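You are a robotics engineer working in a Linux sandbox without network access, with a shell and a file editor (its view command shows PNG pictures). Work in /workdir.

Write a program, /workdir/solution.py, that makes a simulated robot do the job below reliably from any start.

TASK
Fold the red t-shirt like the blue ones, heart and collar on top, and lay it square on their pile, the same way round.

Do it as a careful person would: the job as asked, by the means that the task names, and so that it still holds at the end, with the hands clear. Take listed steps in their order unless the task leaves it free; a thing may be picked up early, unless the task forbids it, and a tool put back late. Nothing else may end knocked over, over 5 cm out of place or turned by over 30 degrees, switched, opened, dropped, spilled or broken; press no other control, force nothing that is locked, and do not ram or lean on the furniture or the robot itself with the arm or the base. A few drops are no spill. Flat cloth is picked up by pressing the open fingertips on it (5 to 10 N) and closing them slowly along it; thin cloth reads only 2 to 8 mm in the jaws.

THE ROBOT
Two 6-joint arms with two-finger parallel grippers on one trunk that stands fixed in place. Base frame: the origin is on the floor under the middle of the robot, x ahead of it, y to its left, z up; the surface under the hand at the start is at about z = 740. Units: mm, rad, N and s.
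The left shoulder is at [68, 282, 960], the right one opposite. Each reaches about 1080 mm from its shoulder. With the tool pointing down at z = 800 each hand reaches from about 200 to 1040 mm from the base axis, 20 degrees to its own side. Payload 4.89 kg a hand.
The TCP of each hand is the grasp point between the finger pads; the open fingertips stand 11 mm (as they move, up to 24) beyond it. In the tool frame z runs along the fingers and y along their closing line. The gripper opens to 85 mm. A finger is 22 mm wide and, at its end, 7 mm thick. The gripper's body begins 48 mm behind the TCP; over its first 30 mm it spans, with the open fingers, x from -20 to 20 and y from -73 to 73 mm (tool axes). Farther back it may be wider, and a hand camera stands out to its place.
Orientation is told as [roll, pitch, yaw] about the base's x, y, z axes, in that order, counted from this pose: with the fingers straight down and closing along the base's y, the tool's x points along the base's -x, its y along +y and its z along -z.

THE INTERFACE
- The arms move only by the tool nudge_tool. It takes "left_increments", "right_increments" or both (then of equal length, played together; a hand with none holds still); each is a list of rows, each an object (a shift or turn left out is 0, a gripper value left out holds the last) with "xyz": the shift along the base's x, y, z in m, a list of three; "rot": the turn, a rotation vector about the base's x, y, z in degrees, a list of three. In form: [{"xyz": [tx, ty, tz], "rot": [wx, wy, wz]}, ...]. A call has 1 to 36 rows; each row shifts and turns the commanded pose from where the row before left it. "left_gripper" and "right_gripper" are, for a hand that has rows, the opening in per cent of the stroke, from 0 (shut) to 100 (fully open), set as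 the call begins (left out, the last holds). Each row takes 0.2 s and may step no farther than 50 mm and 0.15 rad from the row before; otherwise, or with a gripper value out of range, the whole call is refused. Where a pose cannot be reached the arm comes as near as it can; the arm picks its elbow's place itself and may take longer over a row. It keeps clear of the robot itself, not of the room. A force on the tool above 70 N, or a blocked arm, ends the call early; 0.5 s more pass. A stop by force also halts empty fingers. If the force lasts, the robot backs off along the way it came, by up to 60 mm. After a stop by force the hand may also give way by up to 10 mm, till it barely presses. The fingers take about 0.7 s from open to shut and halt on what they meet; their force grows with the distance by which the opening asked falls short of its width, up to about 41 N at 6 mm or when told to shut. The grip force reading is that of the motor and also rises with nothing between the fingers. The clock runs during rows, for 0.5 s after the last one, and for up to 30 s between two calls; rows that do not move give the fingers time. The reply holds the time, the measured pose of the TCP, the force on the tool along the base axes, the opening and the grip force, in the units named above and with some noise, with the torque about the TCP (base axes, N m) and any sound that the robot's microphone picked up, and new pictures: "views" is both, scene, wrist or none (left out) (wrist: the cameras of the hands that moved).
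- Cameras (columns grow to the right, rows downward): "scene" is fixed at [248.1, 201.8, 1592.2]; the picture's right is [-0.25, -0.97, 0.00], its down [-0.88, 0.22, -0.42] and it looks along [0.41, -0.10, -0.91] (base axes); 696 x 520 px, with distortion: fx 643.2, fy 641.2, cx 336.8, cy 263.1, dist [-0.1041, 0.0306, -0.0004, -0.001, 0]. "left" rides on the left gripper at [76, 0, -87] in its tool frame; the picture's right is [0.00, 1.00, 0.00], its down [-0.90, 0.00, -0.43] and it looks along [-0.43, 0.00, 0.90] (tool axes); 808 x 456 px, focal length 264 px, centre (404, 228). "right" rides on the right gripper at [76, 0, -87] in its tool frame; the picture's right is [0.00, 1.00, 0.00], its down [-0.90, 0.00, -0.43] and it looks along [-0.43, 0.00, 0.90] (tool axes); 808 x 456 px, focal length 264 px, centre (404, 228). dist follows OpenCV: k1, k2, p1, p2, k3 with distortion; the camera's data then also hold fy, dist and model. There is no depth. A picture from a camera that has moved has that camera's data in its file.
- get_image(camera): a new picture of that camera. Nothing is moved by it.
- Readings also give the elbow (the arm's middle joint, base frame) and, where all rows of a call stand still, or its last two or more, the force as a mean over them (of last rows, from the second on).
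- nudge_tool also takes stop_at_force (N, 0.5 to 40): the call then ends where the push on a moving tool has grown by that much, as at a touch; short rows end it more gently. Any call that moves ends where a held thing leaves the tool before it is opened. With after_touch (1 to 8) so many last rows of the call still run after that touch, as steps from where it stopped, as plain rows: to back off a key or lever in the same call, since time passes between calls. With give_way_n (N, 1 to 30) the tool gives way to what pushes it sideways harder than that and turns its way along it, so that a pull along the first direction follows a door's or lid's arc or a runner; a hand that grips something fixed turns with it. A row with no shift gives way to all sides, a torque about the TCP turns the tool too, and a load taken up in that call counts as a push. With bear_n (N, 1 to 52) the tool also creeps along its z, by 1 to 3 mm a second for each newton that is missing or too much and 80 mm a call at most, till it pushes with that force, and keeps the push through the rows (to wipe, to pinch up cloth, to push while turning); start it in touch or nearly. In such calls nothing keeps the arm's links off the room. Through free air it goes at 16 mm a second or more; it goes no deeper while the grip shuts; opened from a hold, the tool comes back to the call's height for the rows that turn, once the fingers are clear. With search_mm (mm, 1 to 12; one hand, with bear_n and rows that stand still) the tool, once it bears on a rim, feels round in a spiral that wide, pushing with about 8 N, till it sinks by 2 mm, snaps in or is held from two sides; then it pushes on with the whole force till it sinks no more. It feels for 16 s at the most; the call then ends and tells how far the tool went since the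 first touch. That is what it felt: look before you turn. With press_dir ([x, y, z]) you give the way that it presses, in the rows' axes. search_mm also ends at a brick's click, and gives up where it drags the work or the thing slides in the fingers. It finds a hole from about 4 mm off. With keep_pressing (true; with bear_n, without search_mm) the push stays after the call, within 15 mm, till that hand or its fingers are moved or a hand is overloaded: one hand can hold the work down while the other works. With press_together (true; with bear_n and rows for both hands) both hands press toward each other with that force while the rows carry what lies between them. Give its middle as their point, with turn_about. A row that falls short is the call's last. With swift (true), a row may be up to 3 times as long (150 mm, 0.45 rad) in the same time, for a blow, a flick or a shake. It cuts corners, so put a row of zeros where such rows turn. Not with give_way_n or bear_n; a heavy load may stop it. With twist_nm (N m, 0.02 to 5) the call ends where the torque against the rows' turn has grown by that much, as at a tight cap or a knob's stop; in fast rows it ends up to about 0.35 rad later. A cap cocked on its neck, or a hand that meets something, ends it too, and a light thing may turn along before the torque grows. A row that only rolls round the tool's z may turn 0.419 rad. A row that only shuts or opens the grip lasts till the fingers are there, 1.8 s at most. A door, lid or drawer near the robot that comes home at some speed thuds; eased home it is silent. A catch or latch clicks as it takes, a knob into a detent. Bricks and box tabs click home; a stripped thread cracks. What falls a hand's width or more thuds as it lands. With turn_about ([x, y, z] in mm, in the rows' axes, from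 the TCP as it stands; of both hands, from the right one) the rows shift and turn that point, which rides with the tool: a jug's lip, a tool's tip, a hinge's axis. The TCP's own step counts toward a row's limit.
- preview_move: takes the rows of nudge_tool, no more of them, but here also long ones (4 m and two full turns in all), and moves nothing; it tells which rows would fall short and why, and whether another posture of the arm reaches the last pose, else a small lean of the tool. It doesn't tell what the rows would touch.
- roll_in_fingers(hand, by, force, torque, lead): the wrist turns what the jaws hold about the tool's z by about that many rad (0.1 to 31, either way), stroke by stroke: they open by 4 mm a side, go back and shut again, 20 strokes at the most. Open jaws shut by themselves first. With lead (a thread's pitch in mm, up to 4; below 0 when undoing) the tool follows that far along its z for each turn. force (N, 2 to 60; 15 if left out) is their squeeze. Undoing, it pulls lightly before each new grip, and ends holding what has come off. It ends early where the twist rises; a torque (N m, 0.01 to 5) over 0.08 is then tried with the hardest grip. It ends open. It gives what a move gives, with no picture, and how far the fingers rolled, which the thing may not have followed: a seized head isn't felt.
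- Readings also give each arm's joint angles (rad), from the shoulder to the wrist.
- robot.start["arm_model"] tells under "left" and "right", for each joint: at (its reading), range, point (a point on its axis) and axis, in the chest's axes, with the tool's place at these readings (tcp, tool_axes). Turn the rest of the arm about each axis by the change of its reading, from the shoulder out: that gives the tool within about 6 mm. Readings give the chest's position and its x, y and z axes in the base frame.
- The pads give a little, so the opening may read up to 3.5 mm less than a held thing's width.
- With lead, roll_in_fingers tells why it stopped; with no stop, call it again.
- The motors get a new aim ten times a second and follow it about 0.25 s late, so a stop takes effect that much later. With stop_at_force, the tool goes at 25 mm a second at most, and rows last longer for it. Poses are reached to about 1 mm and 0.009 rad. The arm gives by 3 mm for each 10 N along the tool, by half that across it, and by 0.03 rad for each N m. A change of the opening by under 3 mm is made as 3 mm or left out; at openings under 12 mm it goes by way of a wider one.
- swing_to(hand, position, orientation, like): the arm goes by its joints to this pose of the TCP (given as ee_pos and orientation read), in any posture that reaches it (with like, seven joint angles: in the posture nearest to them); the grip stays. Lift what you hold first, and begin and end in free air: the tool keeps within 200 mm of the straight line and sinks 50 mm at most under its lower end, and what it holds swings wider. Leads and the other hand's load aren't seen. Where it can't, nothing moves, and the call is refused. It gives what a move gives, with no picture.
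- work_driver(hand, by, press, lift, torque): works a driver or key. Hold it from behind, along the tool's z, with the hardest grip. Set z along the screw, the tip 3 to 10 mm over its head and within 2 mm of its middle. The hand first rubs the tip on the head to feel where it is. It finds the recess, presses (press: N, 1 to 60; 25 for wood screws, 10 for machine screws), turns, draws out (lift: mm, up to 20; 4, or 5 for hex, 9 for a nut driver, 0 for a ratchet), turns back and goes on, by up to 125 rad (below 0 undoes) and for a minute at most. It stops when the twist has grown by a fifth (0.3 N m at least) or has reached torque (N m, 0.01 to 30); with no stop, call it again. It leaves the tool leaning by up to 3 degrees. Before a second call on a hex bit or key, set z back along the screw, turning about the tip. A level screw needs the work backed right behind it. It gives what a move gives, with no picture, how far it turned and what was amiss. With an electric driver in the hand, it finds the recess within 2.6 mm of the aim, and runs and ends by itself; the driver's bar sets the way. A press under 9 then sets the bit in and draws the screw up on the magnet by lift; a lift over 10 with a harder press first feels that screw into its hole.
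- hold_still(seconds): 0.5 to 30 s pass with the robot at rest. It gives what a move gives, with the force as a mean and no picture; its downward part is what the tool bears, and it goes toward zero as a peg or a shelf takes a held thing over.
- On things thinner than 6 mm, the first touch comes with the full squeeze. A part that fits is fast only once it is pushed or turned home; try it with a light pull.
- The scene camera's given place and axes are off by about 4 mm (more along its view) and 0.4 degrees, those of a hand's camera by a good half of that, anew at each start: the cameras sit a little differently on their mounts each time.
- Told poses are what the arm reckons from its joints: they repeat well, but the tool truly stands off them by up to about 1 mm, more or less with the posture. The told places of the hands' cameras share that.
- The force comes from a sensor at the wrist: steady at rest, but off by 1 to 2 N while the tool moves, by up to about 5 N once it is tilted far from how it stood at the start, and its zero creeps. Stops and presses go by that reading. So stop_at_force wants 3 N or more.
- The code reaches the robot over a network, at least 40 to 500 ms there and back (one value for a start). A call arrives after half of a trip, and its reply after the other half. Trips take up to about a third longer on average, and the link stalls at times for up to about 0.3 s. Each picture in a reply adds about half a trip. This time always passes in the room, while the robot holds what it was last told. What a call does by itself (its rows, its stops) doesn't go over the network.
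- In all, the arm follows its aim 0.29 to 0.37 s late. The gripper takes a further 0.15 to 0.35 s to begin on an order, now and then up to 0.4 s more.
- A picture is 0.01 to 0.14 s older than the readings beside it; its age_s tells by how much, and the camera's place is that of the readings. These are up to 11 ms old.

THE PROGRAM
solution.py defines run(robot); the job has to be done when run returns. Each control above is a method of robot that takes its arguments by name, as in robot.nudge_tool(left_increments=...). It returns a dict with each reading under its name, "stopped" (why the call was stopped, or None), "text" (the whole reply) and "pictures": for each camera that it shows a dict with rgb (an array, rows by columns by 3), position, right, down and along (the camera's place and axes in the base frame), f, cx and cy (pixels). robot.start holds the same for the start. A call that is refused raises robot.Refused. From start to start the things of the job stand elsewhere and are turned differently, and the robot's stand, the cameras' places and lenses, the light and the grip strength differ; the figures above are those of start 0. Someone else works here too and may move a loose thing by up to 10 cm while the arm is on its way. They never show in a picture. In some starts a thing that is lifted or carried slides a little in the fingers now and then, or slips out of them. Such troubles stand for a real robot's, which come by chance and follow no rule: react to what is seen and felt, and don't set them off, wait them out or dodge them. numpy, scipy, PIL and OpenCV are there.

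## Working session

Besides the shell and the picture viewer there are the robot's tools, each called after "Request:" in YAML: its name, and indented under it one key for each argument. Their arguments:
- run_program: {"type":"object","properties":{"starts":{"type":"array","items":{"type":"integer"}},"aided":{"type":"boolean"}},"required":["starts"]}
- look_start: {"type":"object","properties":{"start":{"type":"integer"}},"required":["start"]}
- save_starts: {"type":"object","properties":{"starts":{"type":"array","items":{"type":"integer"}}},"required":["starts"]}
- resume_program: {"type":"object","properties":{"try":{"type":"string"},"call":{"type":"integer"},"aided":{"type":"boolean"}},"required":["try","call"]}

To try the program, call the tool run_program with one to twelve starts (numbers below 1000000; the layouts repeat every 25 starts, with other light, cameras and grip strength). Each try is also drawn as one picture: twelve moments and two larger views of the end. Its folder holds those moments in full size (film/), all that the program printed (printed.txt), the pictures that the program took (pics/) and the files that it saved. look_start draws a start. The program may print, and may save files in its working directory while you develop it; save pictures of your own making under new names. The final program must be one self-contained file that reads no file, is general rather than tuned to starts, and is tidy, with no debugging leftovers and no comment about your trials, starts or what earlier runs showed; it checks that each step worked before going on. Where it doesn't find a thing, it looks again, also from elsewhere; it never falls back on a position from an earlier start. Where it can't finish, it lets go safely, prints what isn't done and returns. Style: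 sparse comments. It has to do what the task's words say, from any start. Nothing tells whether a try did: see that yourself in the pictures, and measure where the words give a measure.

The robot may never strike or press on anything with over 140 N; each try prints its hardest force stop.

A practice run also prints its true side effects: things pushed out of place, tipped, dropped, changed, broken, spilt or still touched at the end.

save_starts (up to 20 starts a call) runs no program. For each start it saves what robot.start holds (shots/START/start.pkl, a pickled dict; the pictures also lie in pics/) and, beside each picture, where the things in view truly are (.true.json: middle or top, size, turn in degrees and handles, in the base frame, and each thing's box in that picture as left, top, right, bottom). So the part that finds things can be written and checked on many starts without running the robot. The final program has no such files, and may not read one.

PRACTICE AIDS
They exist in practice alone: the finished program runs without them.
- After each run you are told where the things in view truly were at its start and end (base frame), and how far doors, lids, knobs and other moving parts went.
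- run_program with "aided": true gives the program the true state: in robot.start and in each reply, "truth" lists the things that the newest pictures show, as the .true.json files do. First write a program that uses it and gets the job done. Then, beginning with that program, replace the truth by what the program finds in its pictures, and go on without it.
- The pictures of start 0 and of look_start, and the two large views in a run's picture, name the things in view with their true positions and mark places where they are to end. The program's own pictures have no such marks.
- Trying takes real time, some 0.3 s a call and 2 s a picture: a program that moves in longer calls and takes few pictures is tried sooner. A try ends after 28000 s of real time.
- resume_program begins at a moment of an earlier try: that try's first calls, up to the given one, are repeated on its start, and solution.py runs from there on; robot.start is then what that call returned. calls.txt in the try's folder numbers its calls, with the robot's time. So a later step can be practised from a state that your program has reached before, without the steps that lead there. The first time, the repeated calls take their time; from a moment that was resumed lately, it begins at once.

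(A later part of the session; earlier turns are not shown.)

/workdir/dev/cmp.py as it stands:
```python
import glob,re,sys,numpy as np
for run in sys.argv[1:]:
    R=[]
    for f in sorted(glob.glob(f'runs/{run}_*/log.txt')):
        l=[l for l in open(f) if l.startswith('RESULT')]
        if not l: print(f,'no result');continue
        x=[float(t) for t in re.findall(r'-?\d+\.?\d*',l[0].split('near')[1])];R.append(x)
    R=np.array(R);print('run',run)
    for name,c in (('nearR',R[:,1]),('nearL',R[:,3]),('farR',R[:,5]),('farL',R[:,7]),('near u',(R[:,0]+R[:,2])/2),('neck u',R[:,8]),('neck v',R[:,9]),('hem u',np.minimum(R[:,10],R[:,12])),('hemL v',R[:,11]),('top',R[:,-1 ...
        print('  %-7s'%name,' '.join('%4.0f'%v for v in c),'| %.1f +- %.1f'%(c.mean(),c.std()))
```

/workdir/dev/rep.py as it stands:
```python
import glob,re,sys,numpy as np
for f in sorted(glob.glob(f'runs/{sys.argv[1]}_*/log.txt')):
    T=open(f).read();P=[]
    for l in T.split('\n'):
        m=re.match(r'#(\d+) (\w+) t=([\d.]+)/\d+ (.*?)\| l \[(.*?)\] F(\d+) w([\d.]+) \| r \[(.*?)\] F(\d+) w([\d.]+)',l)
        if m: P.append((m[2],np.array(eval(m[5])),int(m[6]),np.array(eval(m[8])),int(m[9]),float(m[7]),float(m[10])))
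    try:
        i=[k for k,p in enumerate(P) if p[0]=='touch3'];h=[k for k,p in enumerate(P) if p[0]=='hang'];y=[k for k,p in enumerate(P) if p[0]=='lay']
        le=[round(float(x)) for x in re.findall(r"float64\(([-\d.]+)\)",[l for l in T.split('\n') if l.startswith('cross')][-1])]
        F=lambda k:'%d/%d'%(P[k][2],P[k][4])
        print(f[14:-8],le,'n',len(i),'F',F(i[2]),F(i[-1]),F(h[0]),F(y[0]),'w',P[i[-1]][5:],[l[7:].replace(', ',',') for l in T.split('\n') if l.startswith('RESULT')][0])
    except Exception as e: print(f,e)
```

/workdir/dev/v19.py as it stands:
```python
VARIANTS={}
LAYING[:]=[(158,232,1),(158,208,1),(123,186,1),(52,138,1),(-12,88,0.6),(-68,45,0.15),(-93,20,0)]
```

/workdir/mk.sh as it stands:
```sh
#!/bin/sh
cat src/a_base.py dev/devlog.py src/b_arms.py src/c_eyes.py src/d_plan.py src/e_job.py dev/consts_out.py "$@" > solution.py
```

Request:
run_program:
  starts: [153,154,156,159,160,161,163,165,166,169,172,174]
  aided: true

```text
start 153: the program ran to its end; ended at 111 s after 45 calls; force stops 0; side effects: none; picture: runs/018_start153/film.png
truly, at the start (base frame, mm): red t-shirt middle [624.0, -9.0, 742.0], its own corners (two of the hem, then the upper outer ends) [[396.0, 161.0, 742.0], [390.0, -172.0, 742.0], [734.0, -263.0, 743.0], [743.0, 241.0, 743.0]], the middle of its top edge [827.0, -13.0, 742.0], 100% lying open; folded blue t-shirt middle [557.0, -456.0, 771.0], turned -99.0 degrees; folded blue t-shirt middle [566.0, -460.0, 750.0], turned -101.0 degrees
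truly, at the end (base frame, mm): red t-shirt middle [544.0, -450.0, 795.0], its own corners (two of the hem, then the upper outer ends) [[653.0, -440.0, 794.0], [643.0, -502.0, 791.0], [586.0, -401.0, 803.0], [570.0, -434.0, 807.0]], the middle of its top edge [656.0, -468.0, 793.0], 27% lying open; folded blue t-shirt middle [557.0, -456.0, 771.0], turned -99.0 degrees; folded blue t-shirt middle [566.0, -460.0, 750.0], turned -101.0 degrees
The shirt is folded and lies on the pile.

start 154: the program ran to its end; ended at 99 s after 44 calls; force stops 0; side effects: none; picture: runs/018_start154/film.png
truly, at the start (base frame, mm): red t-shirt middle [647.0, 22.0, 742.0], its own corners (two of the hem, then the upper outer ends) [[368.0, 80.0, 742.0], [502.0, -224.0, 742.0], [853.0, -163.0, 743.0], [650.0, 299.0, 743.0]], the middle of its top edge [832.0, 103.0, 742.0], 100% lying open; folded blue t-shirt middle [553.0, -452.0, 771.0], turned -73.0 degrees; folded blue t-shirt middle [562.0, -441.0, 750.0], turned -76.0 degrees
truly, at the end (base frame, mm): red t-shirt middle [533.0, -453.0, 796.0], its own corners (two of the hem, then the upper outer ends) [[620.0, -421.0, 796.0], [620.0, -441.0, 799.0], [559.0, -393.0, 796.0], [580.0, -472.0, 804.0]], the middle of its top edge [637.0, -422.0, 784.0], 27% lying open; folded blue t-shirt middle [553.0, -452.0, 771.0], turned -73.0 degrees; folded blue t-shirt middle [562.0, -441.0, 750.0], turned -76.0 degrees
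The shirt is folded and lies on the pile.

start 156: the program ran to its end; ended at 117 s after 44 calls; force stops 0; side effects: none; picture: runs/018_start156/film.png
truly, at the start (base frame, mm): red t-shirt middle [688.0, 82.0, 742.0], its own corners (two of the hem, then the upper outer ends) [[438.0, 219.0, 742.0], [479.0, -112.0, 742.0], [833.0, -155.0, 743.0], [771.0, 346.0, 743.0]], the middle of its top edge [889.0, 106.0, 742.0], 100% lying open; folded blue t-shirt middle [658.0, -320.0, 771.0], turned -103.0 degrees; folded blue t-shirt middle [668.0, -321.0, 750.0], turned -106.0 degrees
truly, at the end (base frame, mm): red t-shirt middle [647.0, -314.0, 796.0], its own corners (two of the hem, then the upper outer ends) [[759.0, -304.0, 792.0], [728.0, -378.0, 790.0], [697.0, -259.0, 799.0], [684.0, -371.0, 797.0]], the middle of its top edge [757.0, -329.0, 789.0], 27% lying open; folded blue t-shirt middle [658.0, -320.0, 771.0], turned -103.0 degrees; folded blue t-shirt middle [668.0, -321.0, 750.0], turned -106.0 degrees
The shirt is folded and lies on the pile.

start 159: the program ran to its end; ended at 115 s after 44 calls; force stops 0; side effects: none; picture: runs/018_start159/film.png
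truly, at the start (base frame, mm): red t-shirt middle [666.0, -76.0, 742.0], its own corners (two of the hem, then the upper outer ends) [[424.0, 74.0, 742.0], [447.0, -258.0, 742.0], [798.0, -319.0, 743.0], [763.0, 184.0, 743.0]], the middle of its top edge [868.0, -61.0, 742.0], 100% lying open; folded blue t-shirt middle [679.0, -471.0, 771.0], turned -65.0 degrees; folded blue t-shirt middle [687.0, -465.0, 750.0], turned -68.0 degrees
truly, at the end (base frame, mm): red t-shirt middle [666.0, -476.0, 795.0], its own corners (two of the hem, then the upper outer ends) [[747.0, -399.0, 791.0], [773.0, -463.0, 791.0], [682.0, -424.0, 801.0], [699.0, -418.0, 791.0]], the middle of its top edge [770.0, -436.0, 790.0], 27% lying open; folded blue t-shirt middle [679.0, -471.0, 771.0], turned -65.0 degrees; folded blue t-shirt middle [687.0, -465.0, 750.0], turned -68.0 degrees
The shirt is folded and lies on the pile.

start 160: the program ran to its end; ended at 112 s after 44 calls; force stops 0; side effects: none; picture: runs/018_start160/film.png
truly, at the start (base frame, mm): red t-shirt middle [651.0, 3.0, 742.0], its own corners (two of the hem, then the upper outer ends) [[398.0, 135.0, 742.0], [445.0, -195.0, 742.0], [800.0, -231.0, 743.0], [729.0, 269.0, 743.0]], the middle of its top edge [852.0, 31.0, 742.0], 100% lying open; folded blue t-shirt middle [540.0, -465.0, 771.0], turned -100.0 degrees; folded blue t-shirt middle [550.0, -468.0, 750.0], turned -103.0 degrees
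truly, at the end (base frame, mm): red t-shirt middle [528.0, -461.0, 794.0], its own corners (two of the hem, then the upper outer ends) [[638.0, -444.0, 790.0], [621.0, -526.0, 791.0], [575.0, -412.0, 797.0], [573.0, -478.0, 787.0]], the middle of its top edge [638.0, -473.0, 788.0], 27% lying open; folded blue t-shirt middle [540.0, -465.0, 771.0], turned -100.0 degrees; folded blue t-shirt middle [550.0, -468.0, 750.0], turned -103.0 degrees
The shirt is folded and lies on the pile.

start 161: the program ran to its end; ended at 133 s after 56 calls; force stops 0; side effects: none; picture: runs/018_start161/film.png
truly, at the start (base frame, mm): red t-shirt middle [673.0, -36.0, 742.0], its own corners (two of the hem, then the upper outer ends) [[434.0, 120.0, 742.0], [449.0, -213.0, 742.0], [799.0, -283.0, 743.0], [777.0, 221.0, 743.0]], the middle of its top edge [876.0, -28.0, 742.0], 100% lying open; folded blue t-shirt middle [646.0, -564.0, 771.0], turned -72.0 degrees; folded blue t-shirt middle [655.0, -554.0, 750.0], turned -74.0 degrees
truly, at the end (base frame, mm): red t-shirt middle [626.0, -557.0, 795.0], its own corners (two of the hem, then the upper outer ends) [[711.0, -494.0, 791.0], [734.0, -553.0, 792.0], [647.0, -497.0, 798.0], [664.0, -527.0, 787.0]], the middle of its top edge [729.0, -519.0, 791.0], 27% lying open; folded blue t-shirt middle [641.0, -551.0, 771.0], turned -69.0 degrees; folded blue t-shirt middle [651.0, -551.0, 750.0], turned -71.0 degrees
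The shirt is folded and lies on the pile.

start 163: the program ran to its end; ended at 155 s after 56 calls; force stops 0; side effects: none; picture: runs/018_start163/film.png
truly, at the start (base frame, mm): red t-shirt middle [686.0, 30.0, 742.0], its own corners (two of the hem, then the upper outer ends) [[412.0, 111.0, 742.0], [522.0, -203.0, 742.0], [877.0, -171.0, 743.0], [711.0, 306.0, 743.0]], the middle of its top edge [877.0, 97.0, 742.0], 100% lying open; folded blue t-shirt middle [718.0, -439.0, 771.0], turned -118.0 degrees
truly, at the end (base frame, mm): red t-shirt middle [696.0, -424.0, 795.0], its own corners (two of the hem, then the upper outer ends) [[816.0, -420.0, 790.0], [777.0, -504.0, 794.0], [748.0, -381.0, 800.0], [750.0, -425.0, 786.0]], the middle of its top edge [793.0, -475.0, 790.0], 27% lying open; folded blue t-shirt middle [704.0, -431.0, 771.0], turned -114.0 degrees; folded blue t-shirt middle [712.0, -428.0, 750.0], turned -118.0 degrees
The shirt is folded and lies on the pile.

start 165: the program ran to its end; ended at 110 s after 46 calls; force stops 0; side effects: none; picture: runs/018_start165/film.png
truly, at the start (base frame, mm): red t-shirt middle [591.0, -20.0, 742.0], its own corners (two of the hem, then the upper outer ends) [[335.0, 105.0, 742.0], [391.0, -223.0, 742.0], [747.0, -249.0, 743.0], [661.0, 248.0, 743.0]], the middle of its top edge [791.0, 15.0, 742.0], 100% lying open; folded blue t-shirt middle [562.0, -406.0, 771.0], turned -113.0 degrees; folded blue t-shirt middle [571.0, -402.0, 750.0], turned -115.0 degrees
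truly, at the end (base frame, mm): red t-shirt middle [556.0, -396.0, 796.0], its own corners (two of the hem, then the upper outer ends) [[687.0, -381.0, 789.0], [636.0, -482.0, 791.0], [617.0, -356.0, 797.0], [586.0, -419.0, 786.0]], the middle of its top edge [654.0, -434.0, 787.0], 27% lying open; folded blue t-shirt middle [562.0, -406.0, 771.0], turned -113.0 degrees; folded blue t-shirt middle [571.0, -402.0, 750.0], turned -115.0 degrees
The shirt is folded and lies on the pile.

start 166: the program ran to its end; ended at 114 s after 44 calls; force stops 0; side effects: none; picture: runs/018_start166/film.png
truly, at the start (base frame, mm): red t-shirt middle [628.0, -27.0, 742.0], its own corners (two of the hem, then the upper outer ends) [[384.0, 122.0, 742.0], [410.0, -210.0, 742.0], [762.0, -269.0, 743.0], [723.0, 234.0, 743.0]], the middle of its top edge [830.0, -11.0, 742.0], 100% lying open; folded blue t-shirt middle [577.0, -437.0, 771.0], turned -95.0 degrees; folded blue t-shirt middle [587.0, -438.0, 750.0], turned -98.0 degrees
truly, at the end (base frame, mm): red t-shirt middle [562.0, -433.0, 796.0], its own corners (two of the hem, then the upper outer ends) [[670.0, -413.0, 788.0], [661.0, -471.0, 790.0], [592.0, -390.0, 801.0], [592.0, -396.0, 802.0]], the middle of its top edge [672.0, -452.0, 788.0], 26% lying open; folded blue t-shirt middle [577.0, -437.0, 771.0], turned -95.0 degrees; folded blue t-shirt middle [587.0, -438.0, 750.0], turned -98.0 degrees
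The shirt is folded and lies on the pile.

start 169: the program ran to its end; ended at 123 s after 44 calls; force stops 0; side effects: none; picture: runs/018_start169/film.png
truly, at the start (base frame, mm): red t-shirt middle [690.0, 20.0, 742.0], its own corners (two of the hem, then the upper outer ends) [[462.0, 191.0, 742.0], [455.0, -142.0, 742.0], [800.0, -235.0, 743.0], [810.0, 270.0, 743.0]], the middle of its top edge [893.0, 16.0, 742.0], 100% lying open; folded blue t-shirt middle [655.0, -389.0, 771.0], turned -57.0 degrees; folded blue t-shirt middle [660.0, -384.0, 750.0], turned -60.0 degrees
truly, at the end (base frame, mm): red t-shirt middle [638.0, -396.0, 796.0], its own corners (two of the hem, then the upper outer ends) [[706.0, -314.0, 788.0], [740.0, -369.0, 789.0], [634.0, -323.0, 806.0], [668.0, -347.0, 790.0]], the middle of its top edge [735.0, -341.0, 785.0], 27% lying open; folded blue t-shirt middle [655.0, -389.0, 771.0], turned -57.0 degrees; folded blue t-shirt middle [660.0, -384.0, 750.0], turned -60.0 degrees
The shirt is folded and lies on the pile.

start 172: the program ran to its end; ended at 103 s after 44 calls; force stops 0; side effects: none; picture: runs/018_start172/film.png
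truly, at the start (base frame, mm): red t-shirt middle [659.0, -37.0, 742.0], its own corners (two of the hem, then the upper outer ends) [[441.0, 147.0, 742.0], [415.0, -185.0, 742.0], [754.0, -298.0, 743.0], [793.0, 205.0, 743.0]], the middle of its top edge [861.0, -53.0, 742.0], 100% lying open; folded blue t-shirt middle [556.0, -442.0, 771.0], turned -74.0 degrees; folded blue t-shirt middle [566.0, -430.0, 750.0], turned -76.0 degrees
truly, at the end (base frame, mm): red t-shirt middle [542.0, -442.0, 795.0], its own corners (two of the hem, then the upper outer ends) [[630.0, -401.0, 795.0], [648.0, -446.0, 791.0], [558.0, -378.0, 796.0], [600.0, -449.0, 786.0]], the middle of its top edge [646.0, -412.0, 788.0], 27% lying open; folded blue t-shirt middle [556.0, -442.0, 771.0], turned -74.0 degrees; folded blue t-shirt middle [566.0, -430.0, 750.0], turned -76.0 degrees
The shirt is folded and lies on the pile.

start 174: the program ran to its end; ended at 134 s after 56 calls; force stops 0; side effects: none; picture: runs/018_start174/film.png
truly, at the start (base frame, mm): red t-shirt middle [664.0, -20.0, 742.0], its own corners (two of the hem, then the upper outer ends) [[416.0, 120.0, 742.0], [452.0, -211.0, 742.0], [805.0, -259.0, 743.0], [751.0, 243.0, 743.0]], the middle of its top edge [866.0, 2.0, 742.0], 100% lying open; folded blue t-shirt middle [706.0, -418.0, 771.0], turned -114.0 degrees; folded blue t-shirt middle [715.0, -414.0, 750.0], turned -116.0 degrees
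truly, at the end (base frame, mm): red t-shirt middle [686.0, -407.0, 794.0], its own corners (two of the hem, then the upper outer ends) [[793.0, -419.0, 791.0], [770.0, -484.0, 790.0], [735.0, -362.0, 798.0], [742.0, -409.0, 789.0]], the middle of its top edge [789.0, -448.0, 788.0], 27% lying open; folded blue t-shirt middle [696.0, -415.0, 771.0], turned -112.0 degrees; folded blue t-shirt middle [703.0, -411.0, 750.0], turned -115.0 degrees
The shirt is folded and lies on the pile.
```

```bash
cd /workdir && ./mk.sh dev/e8.py dev/v19.py
```

```text
(no output)
```

Request:
run_program:
  starts: [153,154,156,159,160,161,163,165,166,169,172,174]
  aided: true

```text
start 153: the program ran to its end; ended at 107 s after 45 calls; force stops 0; side effects: none; picture: runs/019_start153/film.png
truly, at the start (base frame, mm): red t-shirt middle [624.0, -9.0, 742.0], its own corners (two of the hem, then the upper outer ends) [[396.0, 161.0, 742.0], [390.0, -172.0, 742.0], [734.0, -263.0, 743.0], [743.0, 241.0, 743.0]], the middle of its top edge [827.0, -13.0, 742.0], 100% lying open; folded blue t-shirt middle [557.0, -456.0, 771.0], turned -99.0 degrees; folded blue t-shirt middle [566.0, -460.0, 750.0], turned -101.0 degrees
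truly, at the end (base frame, mm): red t-shirt middle [548.0, -450.0, 796.0], its own corners (two of the hem, then the upper outer ends) [[644.0, -432.0, 790.0], [632.0, -508.0, 786.0], [614.0, -418.0, 802.0], [602.0, -458.0, 791.0]], the middle of its top edge [657.0, -459.0, 783.0], 28% lying open; folded blue t-shirt middle [557.0, -456.0, 771.0], turned -99.0 degrees; folded blue t-shirt middle [566.0, -460.0, 750.0], turned -101.0 degrees
The shirt is folded and lies on the pile.

start 154: the program ran to its end; ended at 96 s after 44 calls; force stops 0; side effects: none; picture: runs/019_start154/film.png
truly, at the start (base frame, mm): red t-shirt middle [647.0, 22.0, 742.0], its own corners (two of the hem, then the upper outer ends) [[368.0, 80.0, 742.0], [502.0, -224.0, 742.0], [853.0, -163.0, 743.0], [650.0, 299.0, 743.0]], the middle of its top edge [832.0, 103.0, 742.0], 100% lying open; folded blue t-shirt middle [553.0, -452.0, 771.0], turned -73.0 degrees; folded blue t-shirt middle [562.0, -441.0, 750.0], turned -76.0 degrees
truly, at the end (base frame, mm): red t-shirt middle [534.0, -454.0, 797.0], its own corners (two of the hem, then the upper outer ends) [[621.0, -427.0, 788.0], [618.0, -445.0, 800.0], [551.0, -382.0, 802.0], [582.0, -442.0, 793.0]], the middle of its top edge [641.0, -423.0, 783.0], 26% lying open; folded blue t-shirt middle [553.0, -452.0, 771.0], turned -73.0 degrees; folded blue t-shirt middle [562.0, -441.0, 750.0], turned -76.0 degrees
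The shirt is folded and lies on the pile.

start 156: the program ran to its end; ended at 112 s after 45 calls; force stops 0; side effects: none; picture: runs/019_start156/film.png
truly, at the start (base frame, mm): red t-shirt middle [688.0, 82.0, 742.0], its own corners (two of the hem, then the upper outer ends) [[438.0, 219.0, 742.0], [479.0, -112.0, 742.0], [833.0, -155.0, 743.0], [771.0, 346.0, 743.0]], the middle of its top edge [889.0, 106.0, 742.0], 100% lying open; folded blue t-shirt middle [658.0, -320.0, 771.0], turned -103.0 degrees; folded blue t-shirt middle [668.0, -321.0, 750.0], turned -106.0 degrees
truly, at the end (base frame, mm): red t-shirt middle [647.0, -316.0, 796.0], its own corners (two of the hem, then the upper outer ends) [[755.0, -297.0, 786.0], [731.0, -370.0, 789.0], [704.0, -280.0, 802.0], [693.0, -337.0, 791.0]], the middle of its top edge [753.0, -340.0, 783.0], 27% lying open; folded blue t-shirt middle [658.0, -320.0, 771.0], turned -103.0 degrees; folded blue t-shirt middle [668.0, -321.0, 750.0], turned -106.0 degrees
The shirt is folded and lies on the pile.

start 159: the program ran to its end; ended at 108 s after 44 calls; force stops 0; side effects: none; picture: runs/019_start159/film.png
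truly, at the start (base frame, mm): red t-shirt middle [666.0, -76.0, 742.0], its own corners (two of the hem, then the upper outer ends) [[424.0, 74.0, 742.0], [447.0, -258.0, 742.0], [798.0, -319.0, 743.0], [763.0, 184.0, 743.0]], the middle of its top edge [868.0, -61.0, 742.0], 100% lying open; folded blue t-shirt middle [679.0, -471.0, 771.0], turned -65.0 degrees; folded blue t-shirt middle [687.0, -465.0, 750.0], turned -68.0 degrees
truly, at the end (base frame, mm): red t-shirt middle [666.0, -480.0, 795.0], its own corners (two of the hem, then the upper outer ends) [[743.0, -404.0, 788.0], [771.0, -463.0, 787.0], [687.0, -426.0, 805.0], [698.0, -435.0, 792.0]], the middle of its top edge [769.0, -448.0, 787.0], 28% lying open; folded blue t-shirt middle [679.0, -471.0, 771.0], turned -65.0 degrees; folded blue t-shirt middle [687.0, -465.0, 750.0], turned -68.0 degrees
The shirt is folded and lies on the pile.

start 160: the program ran to its end; ended at 110 s after 44 calls; force stops 0; side effects: none; picture: runs/019_start160/film.png
truly, at the start (base frame, mm): red t-shirt middle [651.0, 3.0, 742.0], its own corners (two of the hem, then the upper outer ends) [[398.0, 135.0, 742.0], [445.0, -195.0, 742.0], [800.0, -231.0, 743.0], [729.0, 269.0, 743.0]], the middle of its top edge [852.0, 31.0, 742.0], 100% lying open; folded blue t-shirt middle [540.0, -465.0, 771.0], turned -100.0 degrees; folded blue t-shirt middle [550.0, -468.0, 750.0], turned -103.0 degrees
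truly, at the end (base frame, mm): red t-shirt middle [532.0, -461.0, 795.0], its own corners (two of the hem, then the upper outer ends) [[643.0, -444.0, 787.0], [622.0, -529.0, 790.0], [578.0, -407.0, 800.0], [572.0, -481.0, 793.0]], the middle of its top edge [639.0, -476.0, 787.0], 27% lying open; folded blue t-shirt middle [540.0, -465.0, 771.0], turned -100.0 degrees; folded blue t-shirt middle [550.0, -468.0, 750.0], turned -103.0 degrees
The shirt is folded and lies on the pile.

start 161: the program ran to its end; ended at 129 s after 56 calls; force stops 0; side effects: none; picture: runs/019_start161/film.png
truly, at the start (base frame, mm): red t-shirt middle [673.0, -36.0, 742.0], its own corners (two of the hem, then the upper outer ends) [[434.0, 120.0, 742.0], [449.0, -213.0, 742.0], [799.0, -283.0, 743.0], [777.0, 221.0, 743.0]], the middle of its top edge [876.0, -28.0, 742.0], 100% lying open; folded blue t-shirt middle [646.0, -564.0, 771.0], turned -72.0 degrees; folded blue t-shirt middle [655.0, -554.0, 750.0], turned -74.0 degrees
truly, at the end (base frame, mm): red t-shirt middle [627.0, -557.0, 795.0], its own corners (two of the hem, then the upper outer ends) [[716.0, -483.0, 791.0], [743.0, -586.0, 791.0], [650.0, -495.0, 800.0], [673.0, -520.0, 789.0]], the middle of its top edge [725.0, -512.0, 785.0], 28% lying open; folded blue t-shirt middle [639.0, -551.0, 771.0], turned -69.0 degrees; folded blue t-shirt middle [650.0, -551.0, 750.0], turned -71.0 degrees
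The shirt is folded and lies on the pile.

start 163: the program ran to its end; ended at 155 s after 56 calls; force stops 0; side effects: none; picture: runs/019_start163/film.png
truly, at the start (base frame, mm): red t-shirt middle [686.0, 30.0, 742.0], its own corners (two of the hem, then the upper outer ends) [[412.0, 111.0, 742.0], [522.0, -203.0, 742.0], [877.0, -171.0, 743.0], [711.0, 306.0, 743.0]], the middle of its top edge [877.0, 97.0, 742.0], 100% lying open; folded blue t-shirt middle [718.0, -439.0, 771.0], turned -118.0 degrees
truly, at the end (base frame, mm): red t-shirt middle [699.0, -422.0, 794.0], its own corners (two of the hem, then the upper outer ends) [[825.0, -404.0, 787.0], [775.0, -502.0, 789.0], [752.0, -380.0, 797.0], [738.0, -449.0, 790.0]], the middle of its top edge [798.0, -471.0, 784.0], 28% lying open; folded blue t-shirt middle [706.0, -430.0, 771.0], turned -115.0 degrees; folded blue t-shirt middle [713.0, -427.0, 750.0], turned -118.0 degrees
The shirt is folded and lies on the pile.

start 165: the program ran to its end; ended at 103 s after 45 calls; force stops 0; side effects: none; picture: runs/019_start165/film.png
truly, at the start (base frame, mm): red t-shirt middle [591.0, -20.0, 742.0], its own corners (two of the hem, then the upper outer ends) [[335.0, 105.0, 742.0], [391.0, -223.0, 742.0], [747.0, -249.0, 743.0], [661.0, 248.0, 743.0]], the middle of its top edge [791.0, 15.0, 742.0], 100% lying open; folded blue t-shirt middle [562.0, -406.0, 771.0], turned -113.0 degrees; folded blue t-shirt middle [571.0, -402.0, 750.0], turned -115.0 degrees
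truly, at the end (base frame, mm): red t-shirt middle [552.0, -398.0, 795.0], its own corners (two of the hem, then the upper outer ends) [[662.0, -412.0, 787.0], [624.0, -481.0, 787.0], [602.0, -355.0, 801.0], [575.0, -410.0, 804.0]], the middle of its top edge [654.0, -440.0, 786.0], 27% lying open; folded blue t-shirt middle [562.0, -406.0, 771.0], turned -113.0 degrees; folded blue t-shirt middle [571.0, -402.0, 750.0], turned -115.0 degrees
The shirt is folded and lies on the pile.

start 166: the program ran to its end; ended at 108 s after 44 calls; force stops 0; side effects: none; picture: runs/019_start166/film.png
truly, at the start (base frame, mm): red t-shirt middle [628.0, -27.0, 742.0], its own corners (two of the hem, then the upper outer ends) [[384.0, 122.0, 742.0], [410.0, -210.0, 742.0], [762.0, -269.0, 743.0], [723.0, 234.0, 743.0]], the middle of its top edge [830.0, -11.0, 742.0], 100% lying open; folded blue t-shirt middle [577.0, -437.0, 771.0], turned -95.0 degrees; folded blue t-shirt middle [587.0, -438.0, 750.0], turned -98.0 degrees
truly, at the end (base frame, mm): red t-shirt middle [562.0, -433.0, 798.0], its own corners (two of the hem, then the upper outer ends) [[643.0, -418.0, 808.0], [662.0, -482.0, 793.0], [608.0, -384.0, 814.0], [590.0, -432.0, 811.0]], the middle of its top edge [670.0, -446.0, 786.0], 26% lying open; folded blue t-shirt middle [577.0, -437.0, 771.0], turned -95.0 degrees; folded blue t-shirt middle [587.0, -438.0, 750.0], turned -98.0 degrees
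The shirt is folded and lies on the pile.

start 169: the program ran to its end; ended at 123 s after 45 calls; force stops 0; side effects: none; picture: runs/019_start169/film.png
truly, at the start (base frame, mm): red t-shirt middle [690.0, 20.0, 742.0], its own corners (two of the hem, then the upper outer ends) [[462.0, 191.0, 742.0], [455.0, -142.0, 742.0], [800.0, -235.0, 743.0], [810.0, 270.0, 743.0]], the middle of its top edge [893.0, 16.0, 742.0], 100% lying open; folded blue t-shirt middle [655.0, -389.0, 771.0], turned -57.0 degrees; folded blue t-shirt middle [660.0, -384.0, 750.0], turned -60.0 degrees
truly, at the end (base frame, mm): red t-shirt middle [639.0, -398.0, 796.0], its own corners (two of the hem, then the upper outer ends) [[698.0, -333.0, 792.0], [741.0, -372.0, 787.0], [636.0, -336.0, 806.0], [656.0, -365.0, 798.0]], the middle of its top edge [736.0, -347.0, 783.0], 27% lying open; folded blue t-shirt middle [655.0, -389.0, 771.0], turned -57.0 degrees; folded blue t-shirt middle [660.0, -384.0, 750.0], turned -60.0 degrees
The shirt is folded and lies on the pile.

start 172: the program ran to its end; ended at 104 s after 44 calls; force stops 0; side effects: none; picture: runs/019_start172/film.png
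truly, at the start (base frame, mm): red t-shirt middle [659.0, -37.0, 742.0], its own corners (two of the hem, then the upper outer ends) [[441.0, 147.0, 742.0], [415.0, -185.0, 742.0], [754.0, -298.0, 743.0], [793.0, 205.0, 743.0]], the middle of its top edge [861.0, -53.0, 742.0], 100% lying open; folded blue t-shirt middle [556.0, -442.0, 771.0], turned -74.0 degrees; folded blue t-shirt middle [566.0, -430.0, 750.0], turned -76.0 degrees
truly, at the end (base frame, mm): red t-shirt middle [544.0, -442.0, 796.0], its own corners (two of the hem, then the upper outer ends) [[629.0, -395.0, 790.0], [666.0, -465.0, 792.0], [575.0, -382.0, 800.0], [573.0, -427.0, 806.0]], the middle of its top edge [647.0, -404.0, 783.0], 27% lying open; folded blue t-shirt middle [556.0, -442.0, 771.0], turned -74.0 degrees; folded blue t-shirt middle [566.0, -430.0, 750.0], turned -76.0 degrees
The shirt is folded and lies on the pile.

start 174: the program ran to its end; ended at 136 s after 56 calls; force stops 0; side effects: none; picture: runs/019_start174/film.png
truly, at the start (base frame, mm): red t-shirt middle [664.0, -20.0, 742.0], its own corners (two of the hem, then the upper outer ends) [[416.0, 120.0, 742.0], [452.0, -211.0, 742.0], [805.0, -259.0, 743.0], [751.0, 243.0, 743.0]], the middle of its top edge [866.0, 2.0, 742.0], 100% lying open; folded blue t-shirt middle [706.0, -418.0, 771.0], turned -114.0 degrees; folded blue t-shirt middle [715.0, -414.0, 750.0], turned -116.0 degrees
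truly, at the end (base frame, mm): red t-shirt middle [687.0, -408.0, 795.0], its own corners (two of the hem, then the upper outer ends) [[792.0, -420.0, 786.0], [766.0, -487.0, 788.0], [740.0, -362.0, 806.0], [743.0, -408.0, 796.0]], the middle of its top edge [788.0, -453.0, 784.0], 27% lying open; folded blue t-shirt middle [696.0, -411.0, 771.0], turned -111.0 degrees; folded blue t-shirt middle [703.0, -407.0, 750.0], turned -115.0 degrees
The shirt is folded and lies on the pile.
```

```bash
cd /workdir; python dev/cmp.py 017 018 019; for r in 017 018 019; do python dev/rep.py $r | cut -c1-62 | head -3; done; grep -c "(158,232" runs/018_start153/solution.py runs/019_start153/solution.py
```

```text
run 017
  nearR    -91  -77  -88  -90  -77  -85  -91  -79  -85  -84  -87  -89 | -85.2 +- 4.9
  nearL     84   86   83   87   81   86   88   81   79   90   82   88 | 84.6 +- 3.3
  farR     -79  -82  -80  -82  -90  -90  -87  -96 -104  -87  -87  -96 | -88.3 +- 7.1
  farL     104   84  101   94  105   80  110  100   90   97  100   98 | 96.9 +- 8.3
  near u  -105 -113 -104 -105 -108 -108 -100 -108 -108 -113 -106  -98 | -106.3 +- 4.2
  neck u    94   91   98   97   97   94  101   94   96   93   95  108 | 96.5 +- 4.3
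  neck v     6    4    4    1    0   -7    1   -8  -17    0    3   -4 | -1.4 +- 6.3
  hem u     74   73   91   87   94   83   94   82   91   80   88   97 | 86.2 +- 7.5
  hemL v    46   12   56   27   54   20   83   70   72   39   48   45 | 47.7 +- 20.4
  top       36   37   36   35   37   34   36   37   41   35   35   36 | 36.2 +- 1.7
run 018
  nearR    -84  -83  -85  -83  -81  -84  -87  -79  -81  -84  -84  -83 | -83.2 +- 2.0
  nearL     87   88   84   89   80   85   87   82   83   88   90   87 | 85.8 +- 2.9
  farR     -91  -79  -74  -92  -94  -90  -86  -83  -94  -90  -82  -91 | -87.2 +- 6.1
  farL      94  100   99   87   98   93   95  102   92   84  100  100 | 95.3 +- 5.4
  near u  -108 -113 -106 -108 -109 -112 -106 -104 -112 -114 -109 -108 | -109.1 +- 3.0
  neck u   100   89   98   97   98   94   99   96   96   93   95   99 | 96.2 +- 3.0
  neck v     4    4   14   -7    9   -2   -4   10   -7   -3    4    4 | 2.2 +- 6.5
  hem u     92   67   81   89   90   86   96   98   87   82   82   91 | 86.8 +- 7.9
  hemL v    31   10   38   37   38   28   56   72   32   35   19   33 | 35.8 +- 15.2
  top       34   36   34   38   36   40   37   36   39   36   34   34 | 36.2 +- 2.0
run 019
  nearR    -89  -85  -79  -91  -83  -86  -84  -77  -86  -87  -87  -85 | -84.9 +- 3.7
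  nearL     81   88   81   89   85   84   86   85   87   86   85   87 | 85.3 +- 2.4
  farR     -91  -73  -85  -98  -88  -95  -87  -83  -92  -97  -90 -104 | -90.2 +- 7.7
  farL     105   82  100   79  100   95  104   99   81   78   91   83 | 91.4 +- 9.8
  near u  -105 -110 -108 -108 -102 -110 -102 -108 -110 -108 -104 -105 | -106.6 +- 2.7
  neck u    99   93   97   91   99   94  101   98   93   91   98  101 | 96.2 +- 3.5
  neck v    13    2    2  -17    6    6    2    5   -1   -9   11   -6 | 1.2 +- 8.1
  hem u     82   64   82   86   92   85   93   86   64   67   83   93 | 81.4 +- 10.2
  hemL v    37    4   44   34   39   36   74   34   25   24   25   26 | 33.5 +- 15.7
  top       36   37   38   35   34   34   34   39   41   38   34   34 | 36.2 +- 2.3
153 [86, -88, 26, 13] n 6 F 2/1 9/9 1/2 3/2 w (7.2, 7.2) 3 {} 
154 [81, -81, 26, 13] n 5 F 2/1 10/9 2/1 4/2 w (6.8, 6.8) 4 {}
156 [89, -87, 26, 13] n 6 F 1/1 9/8 0/1 3/3 w (6.5, 6.8) 6 {} 
153 [86, -88, 26, 13] n 6 F 1/1 9/8 1/1 2/2 w (7.6, 7.2) 3 {} 
154 [84, -88, 26, 13] n 5 F 2/0 12/7 3/2 4/2 w (6.4, 6.8) 4 {}
156 [83, -84, 26, 13] n 5 F 1/1 10/10 0/1 2/3 w (6.0, 6.0) 6 {
153 [87, -88, 26, 13] n 6 F 1/1 12/8 2/2 4/4 w (8.0, 6.8) 3 {}
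154 [84, -88, 26, 13] n 5 F 2/0 11/8 2/1 4/3 w (6.8, 6.8) 4 {}
156 [86, -86, 26, 13] n 6 F 1/1 10/8 0/1 2/3 w (8.1, 6.0) 6 {}
runs/018_start153/solution.py:0
runs/019_start153/solution.py:1
```

```bash
cd /workdir && wc -l src/*.py && cat src/a_base.py src/b_arms.py
```

```text
  142 src/a_base.py
   73 src/b_arms.py
  206 src/c_eyes.py
  120 src/d_plan.py
  242 src/e_job.py
  783 total
"""Folds the red t-shirt and lays it on the pile of blue ones.

Each fold is made by pinching up the fold line with both hands, so that the flap hangs,
and laying the shirt down over it. The last fold is laid straight onto the pile.
Places on a shirt are (u, v): u toward the collar, v to the left, in mm.
"""
from collections import namedtuple
from contextlib import suppress
from itertools import chain

import cv2
import numpy as np
from scipy.spatial import cKDTree
from scipy.spatial.transform import Rotation as Rot

HANDS = ('left', 'right')
SIDE = {'left': 1, 'right': -1}
TABLE = 740.0
TIP = 24.0
QUARTER = np.pi / 2


class Trouble(Exception):
    pass


class Frame:
    """A place and a direction on the table."""

    def __init__(self, centre, angle):
        self.centre = np.array(centre[:2], float)
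        self.angle = float((angle + np.pi) % (2 * np.pi) - np.pi)
        c, s = np.cos(angle), np.sin(angle)
        self.axes = np.array([[c, s], [-s, c]])

    def __str__(self):
        return '(%.0f, %.0f) at %.1f deg' % (*self.centre, np.degrees(self.angle))

    def xy(self, uv):
        return self.centre + np.asarray(uv, float) @ self.axes

    def uv(self, xy):
        return (np.asarray(xy, float) - self.centre) @ self.axes.T

    def moved(self, du=0.0, dv=0.0, turn=0.0):
        return Frame(self.xy((du, dv)), self.angle + turn)

    def apart(self, other, radius=200.0):
        turn = Frame((0, 0), self.angle - other.angle).angle
        return np.linalg.norm(self.centre - other.centre) + radius * abs(turn)

    def pose(self, u, v, height, yaw=0.0, lean=(0.0, 0.0)):
        """Fingertip place and tool turn; the hand's body leans toward +u, +v by lean (deg)."""
        tilt = Rot.from_euler('xy', [-lean[1], lean[0]], degrees=True)
        turn = Rot.from_euler('z', self.angle) * tilt * Rot.from_euler('z', yaw)
        return np.append(self.xy((u, v)), TABLE + height), turn


BASE = Frame((0, 0), 0)


# ---------------------------------------------------------------- arm geometry

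UPPER_ARM, FOREARM = 425.0, 392.0
STRETCH = (215.0, 810.0)
LINK_RADII = np.array([100.0, 100.0, 62.0, 60.0, 57.0, 57.5])


def skeleton(hand, pose):
    """Distance from shoulder to wrist, and the points along the arm's links."""
    tip, turn = pose
    side = SIDE[hand]
    shoulder = np.array([60.0, 420.0 * side, 960.0])
    back = turn.apply([0.0, 0.0, 1.0])
    flange = tip + (242.0 + TIP) * back
    dx, dy, _ = flange - shoulder
    heading = np.arctan2(dy, dx) + side * np.arcsin(min(1.0, 134.0 / np.hypot(dx, dy)))
    ahead = np.array([np.cos(heading), np.sin(heading), 0.0])
    across = np.array([-ahead[1], ahead[0], 0.0])
    offset = np.cross(across, back)
    wrist = flange - 99.7 * offset / np.linalg.norm(offset)
    out, up = (wrist - shoulder) @ ahead, wrist[2] - shoulder[2]
    stretch = np.hypot(out, up)
    cosine = (UPPER_ARM ** 2 + stretch ** 2 - FOREARM ** 2) / (2 * UPPER_ARM * stretch)
    rise = np.arctan2(up, out) + np.arccos(np.clip(cosine, -1, 1))
    elbow = shoulder + UPPER_ARM * (np.cos(rise) * ahead + [0, 0, np.sin(rise)])
    inward = -side * across
    return stretch, np.array([shoulder + 138 * inward, elbow + 138 * inward, elbow + 7 * inward,
                              wrist - 127 * inward, wrist, flange, tip + 118 * back])


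def spare_reach(hand, pose):
    stretch = skeleton(hand, pose)[0]
    return min(stretch - STRETCH[0], STRETCH[1] - stretch)


def arm_gap(poses):
    share = np.linspace(0, 1, 11)[:, None, None]
    left, right = (skeleton(hand, poses[hand])[1] for hand in HANDS)
    left, right = (p[:-1] + share * np.diff(p, axis=0) for p in (left, right))
    gaps = np.linalg.norm(left[:, :, None, None] - right[None, None], axis=-1).min(axis=(0, 2))
    return (gaps - LINK_RADII[:, None] - LINK_RADII).min()


def margin(stop):
    """How far (mm) a pair of poses is from being out of reach or from the arms meeting."""
    return min(arm_gap(stop), *(spare_reach(hand, stop[hand]) for hand in HANDS))


def between(start, end, step=45.0, turn_step=0.13):
    """Evenly spaced stops from start (left out) to end."""
    shifts = {h: end[h][0] - start[h][0] for h in end}
    turns = {h: (end[h][1] * start[h][1].inv()).as_rotvec() for h in end}
    count = max(max(np.linalg.norm(shifts[h]) / step, np.linalg.norm(turns[h]) / turn_step) for h in end)
    count = max(1, int(np.ceil(count - 1e-6)))
    return [{h: (start[h][0] + shifts[h] * k / count, Rot.from_rotvec(turns[h] * k / count) * start[h][1])
             for h in end} for k in range(1, count + 1)]


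def route(start, stops, step=45.0):
    steps = []
    for stop in stops:
        steps += between(steps[-1] if steps else start, stop, step)
    return steps


def distance(first, second):
    return max(np.linalg.norm(first[h][0] - second[h][0]) for h in second)


def within_reach(hand, pose):
    """The pose, leant toward the arm's shoulder as far as it takes to reach it."""
    tip, turn = pose
    toward = np.array([60.0, 420.0 * SIDE[hand]]) - tip[:2]
    axis = np.array([-toward[1], toward[0], 0.0]) / np.linalg.norm(toward)
    for lean in np.radians(np.arange(0, 61, 2.5)):
        leant = (tip, Rot.from_rotvec(axis * lean) * turn)
        if skeleton(hand, leant)[0] <= STRETCH[1]:
            break
    return leant


# ---------------------------------------------------------------- motion

STILL = {'xyz': [0.0, 0.0, 0.0]}


class Arms:
    def __init__(self, robot):
        self.robot = robot
        self.state = dict(robot.start)

    def poses(self):
        poses = {}
        for hand in HANDS:
            turn = Rot.from_euler('xyz', self.state[hand + '_orientation'])
            poses[hand] = (np.array(self.state[hand + '_ee_pos']) - turn.apply([0, 0, TIP]), turn)
        return poses

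    def width(self, hand):
        return self.state[hand + '_grip_width']

    def push(self, hand):
        return self.poses()[hand][1].apply([0, 0, 1]) @ self.state[hand + '_contact_force']

    def nudge(self, rows, grip=None, **options):
        options.update({hand + '_increments': rows[hand] for hand in rows})
        if grip is not None:
            options.update({hand + '_gripper': grip for hand in rows})
        reply = self.robot.nudge_tool(**options)
        self.state.update(reply)
        log(self, reply)  #DEV
        return reply

    def wait(self, hands, count=1, **options):
        return self.nudge({hand: [STILL] * count for hand in hands}, **options)

    def move(self, stops, step=45.0, grip=None):
        """Goes through the stops; a step that the arms fall short of is passed over."""
        for _ in range(12):
            now = self.poses()
            steps = route(now, stops, step)
            steps, stops = steps[:36], steps[36:]
            rows = {hand: [] for hand in steps[0]}
            for before, after in zip([now] + steps, steps):
                for hand in rows:
                    (p0, r0), (p1, r1) = before[hand], after[hand]
                    shift = p1 - p0 + r1.apply([0, 0, TIP]) - r0.apply([0, 0, TIP])
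                    rows[hand].append({'xyz': (shift / 1000).tolist(),
                                       'rot': np.degrees((r1 * r0.inv()).as_rotvec()).tolist()})
            reply = self.nudge(rows, grip)
            grip = None
            if reply['stopped']:
                raise Trouble(reply['stopped'])
            misses = [distance(self.poses(), s) for s in steps]
            if misses[-1] > 10:
                stops = steps[int(np.argmin(misses)) + 2:] + stops
            if not stops:
                return misses[-1]
        raise Trouble('the arms cannot follow their way')

    def travel(self, goal, grip=None):
        """A move through free air: together, one after the other, or by way of the sides."""
        now = self.poses()
        goal = {**now, **goal}
        aside = {h: (np.array([540.0, 300.0 * SIDE[h], TABLE + 240]), goal[h][1]) for h in HANDS}
        ways = [[goal]]
        ways += [[{**now, h: goal[h]}, goal] for h in HANDS]
        ways += [[{**now, h: aside[h]}, {**goal, h: aside[h]}, goal] for h in HANDS]
        enough = min(0.0, arm_gap(now), arm_gap(goal)) - 1
        way = max(ways, key=lambda w: min(enough, *(arm_gap(s) for s in route(now, w))))
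        steps = [{h: within_reach(h, s[h]) for h in HANDS} for s in route(now, way, 44.0)[:-1]]
        return self.move(steps + [goal], 46.0, grip)
```

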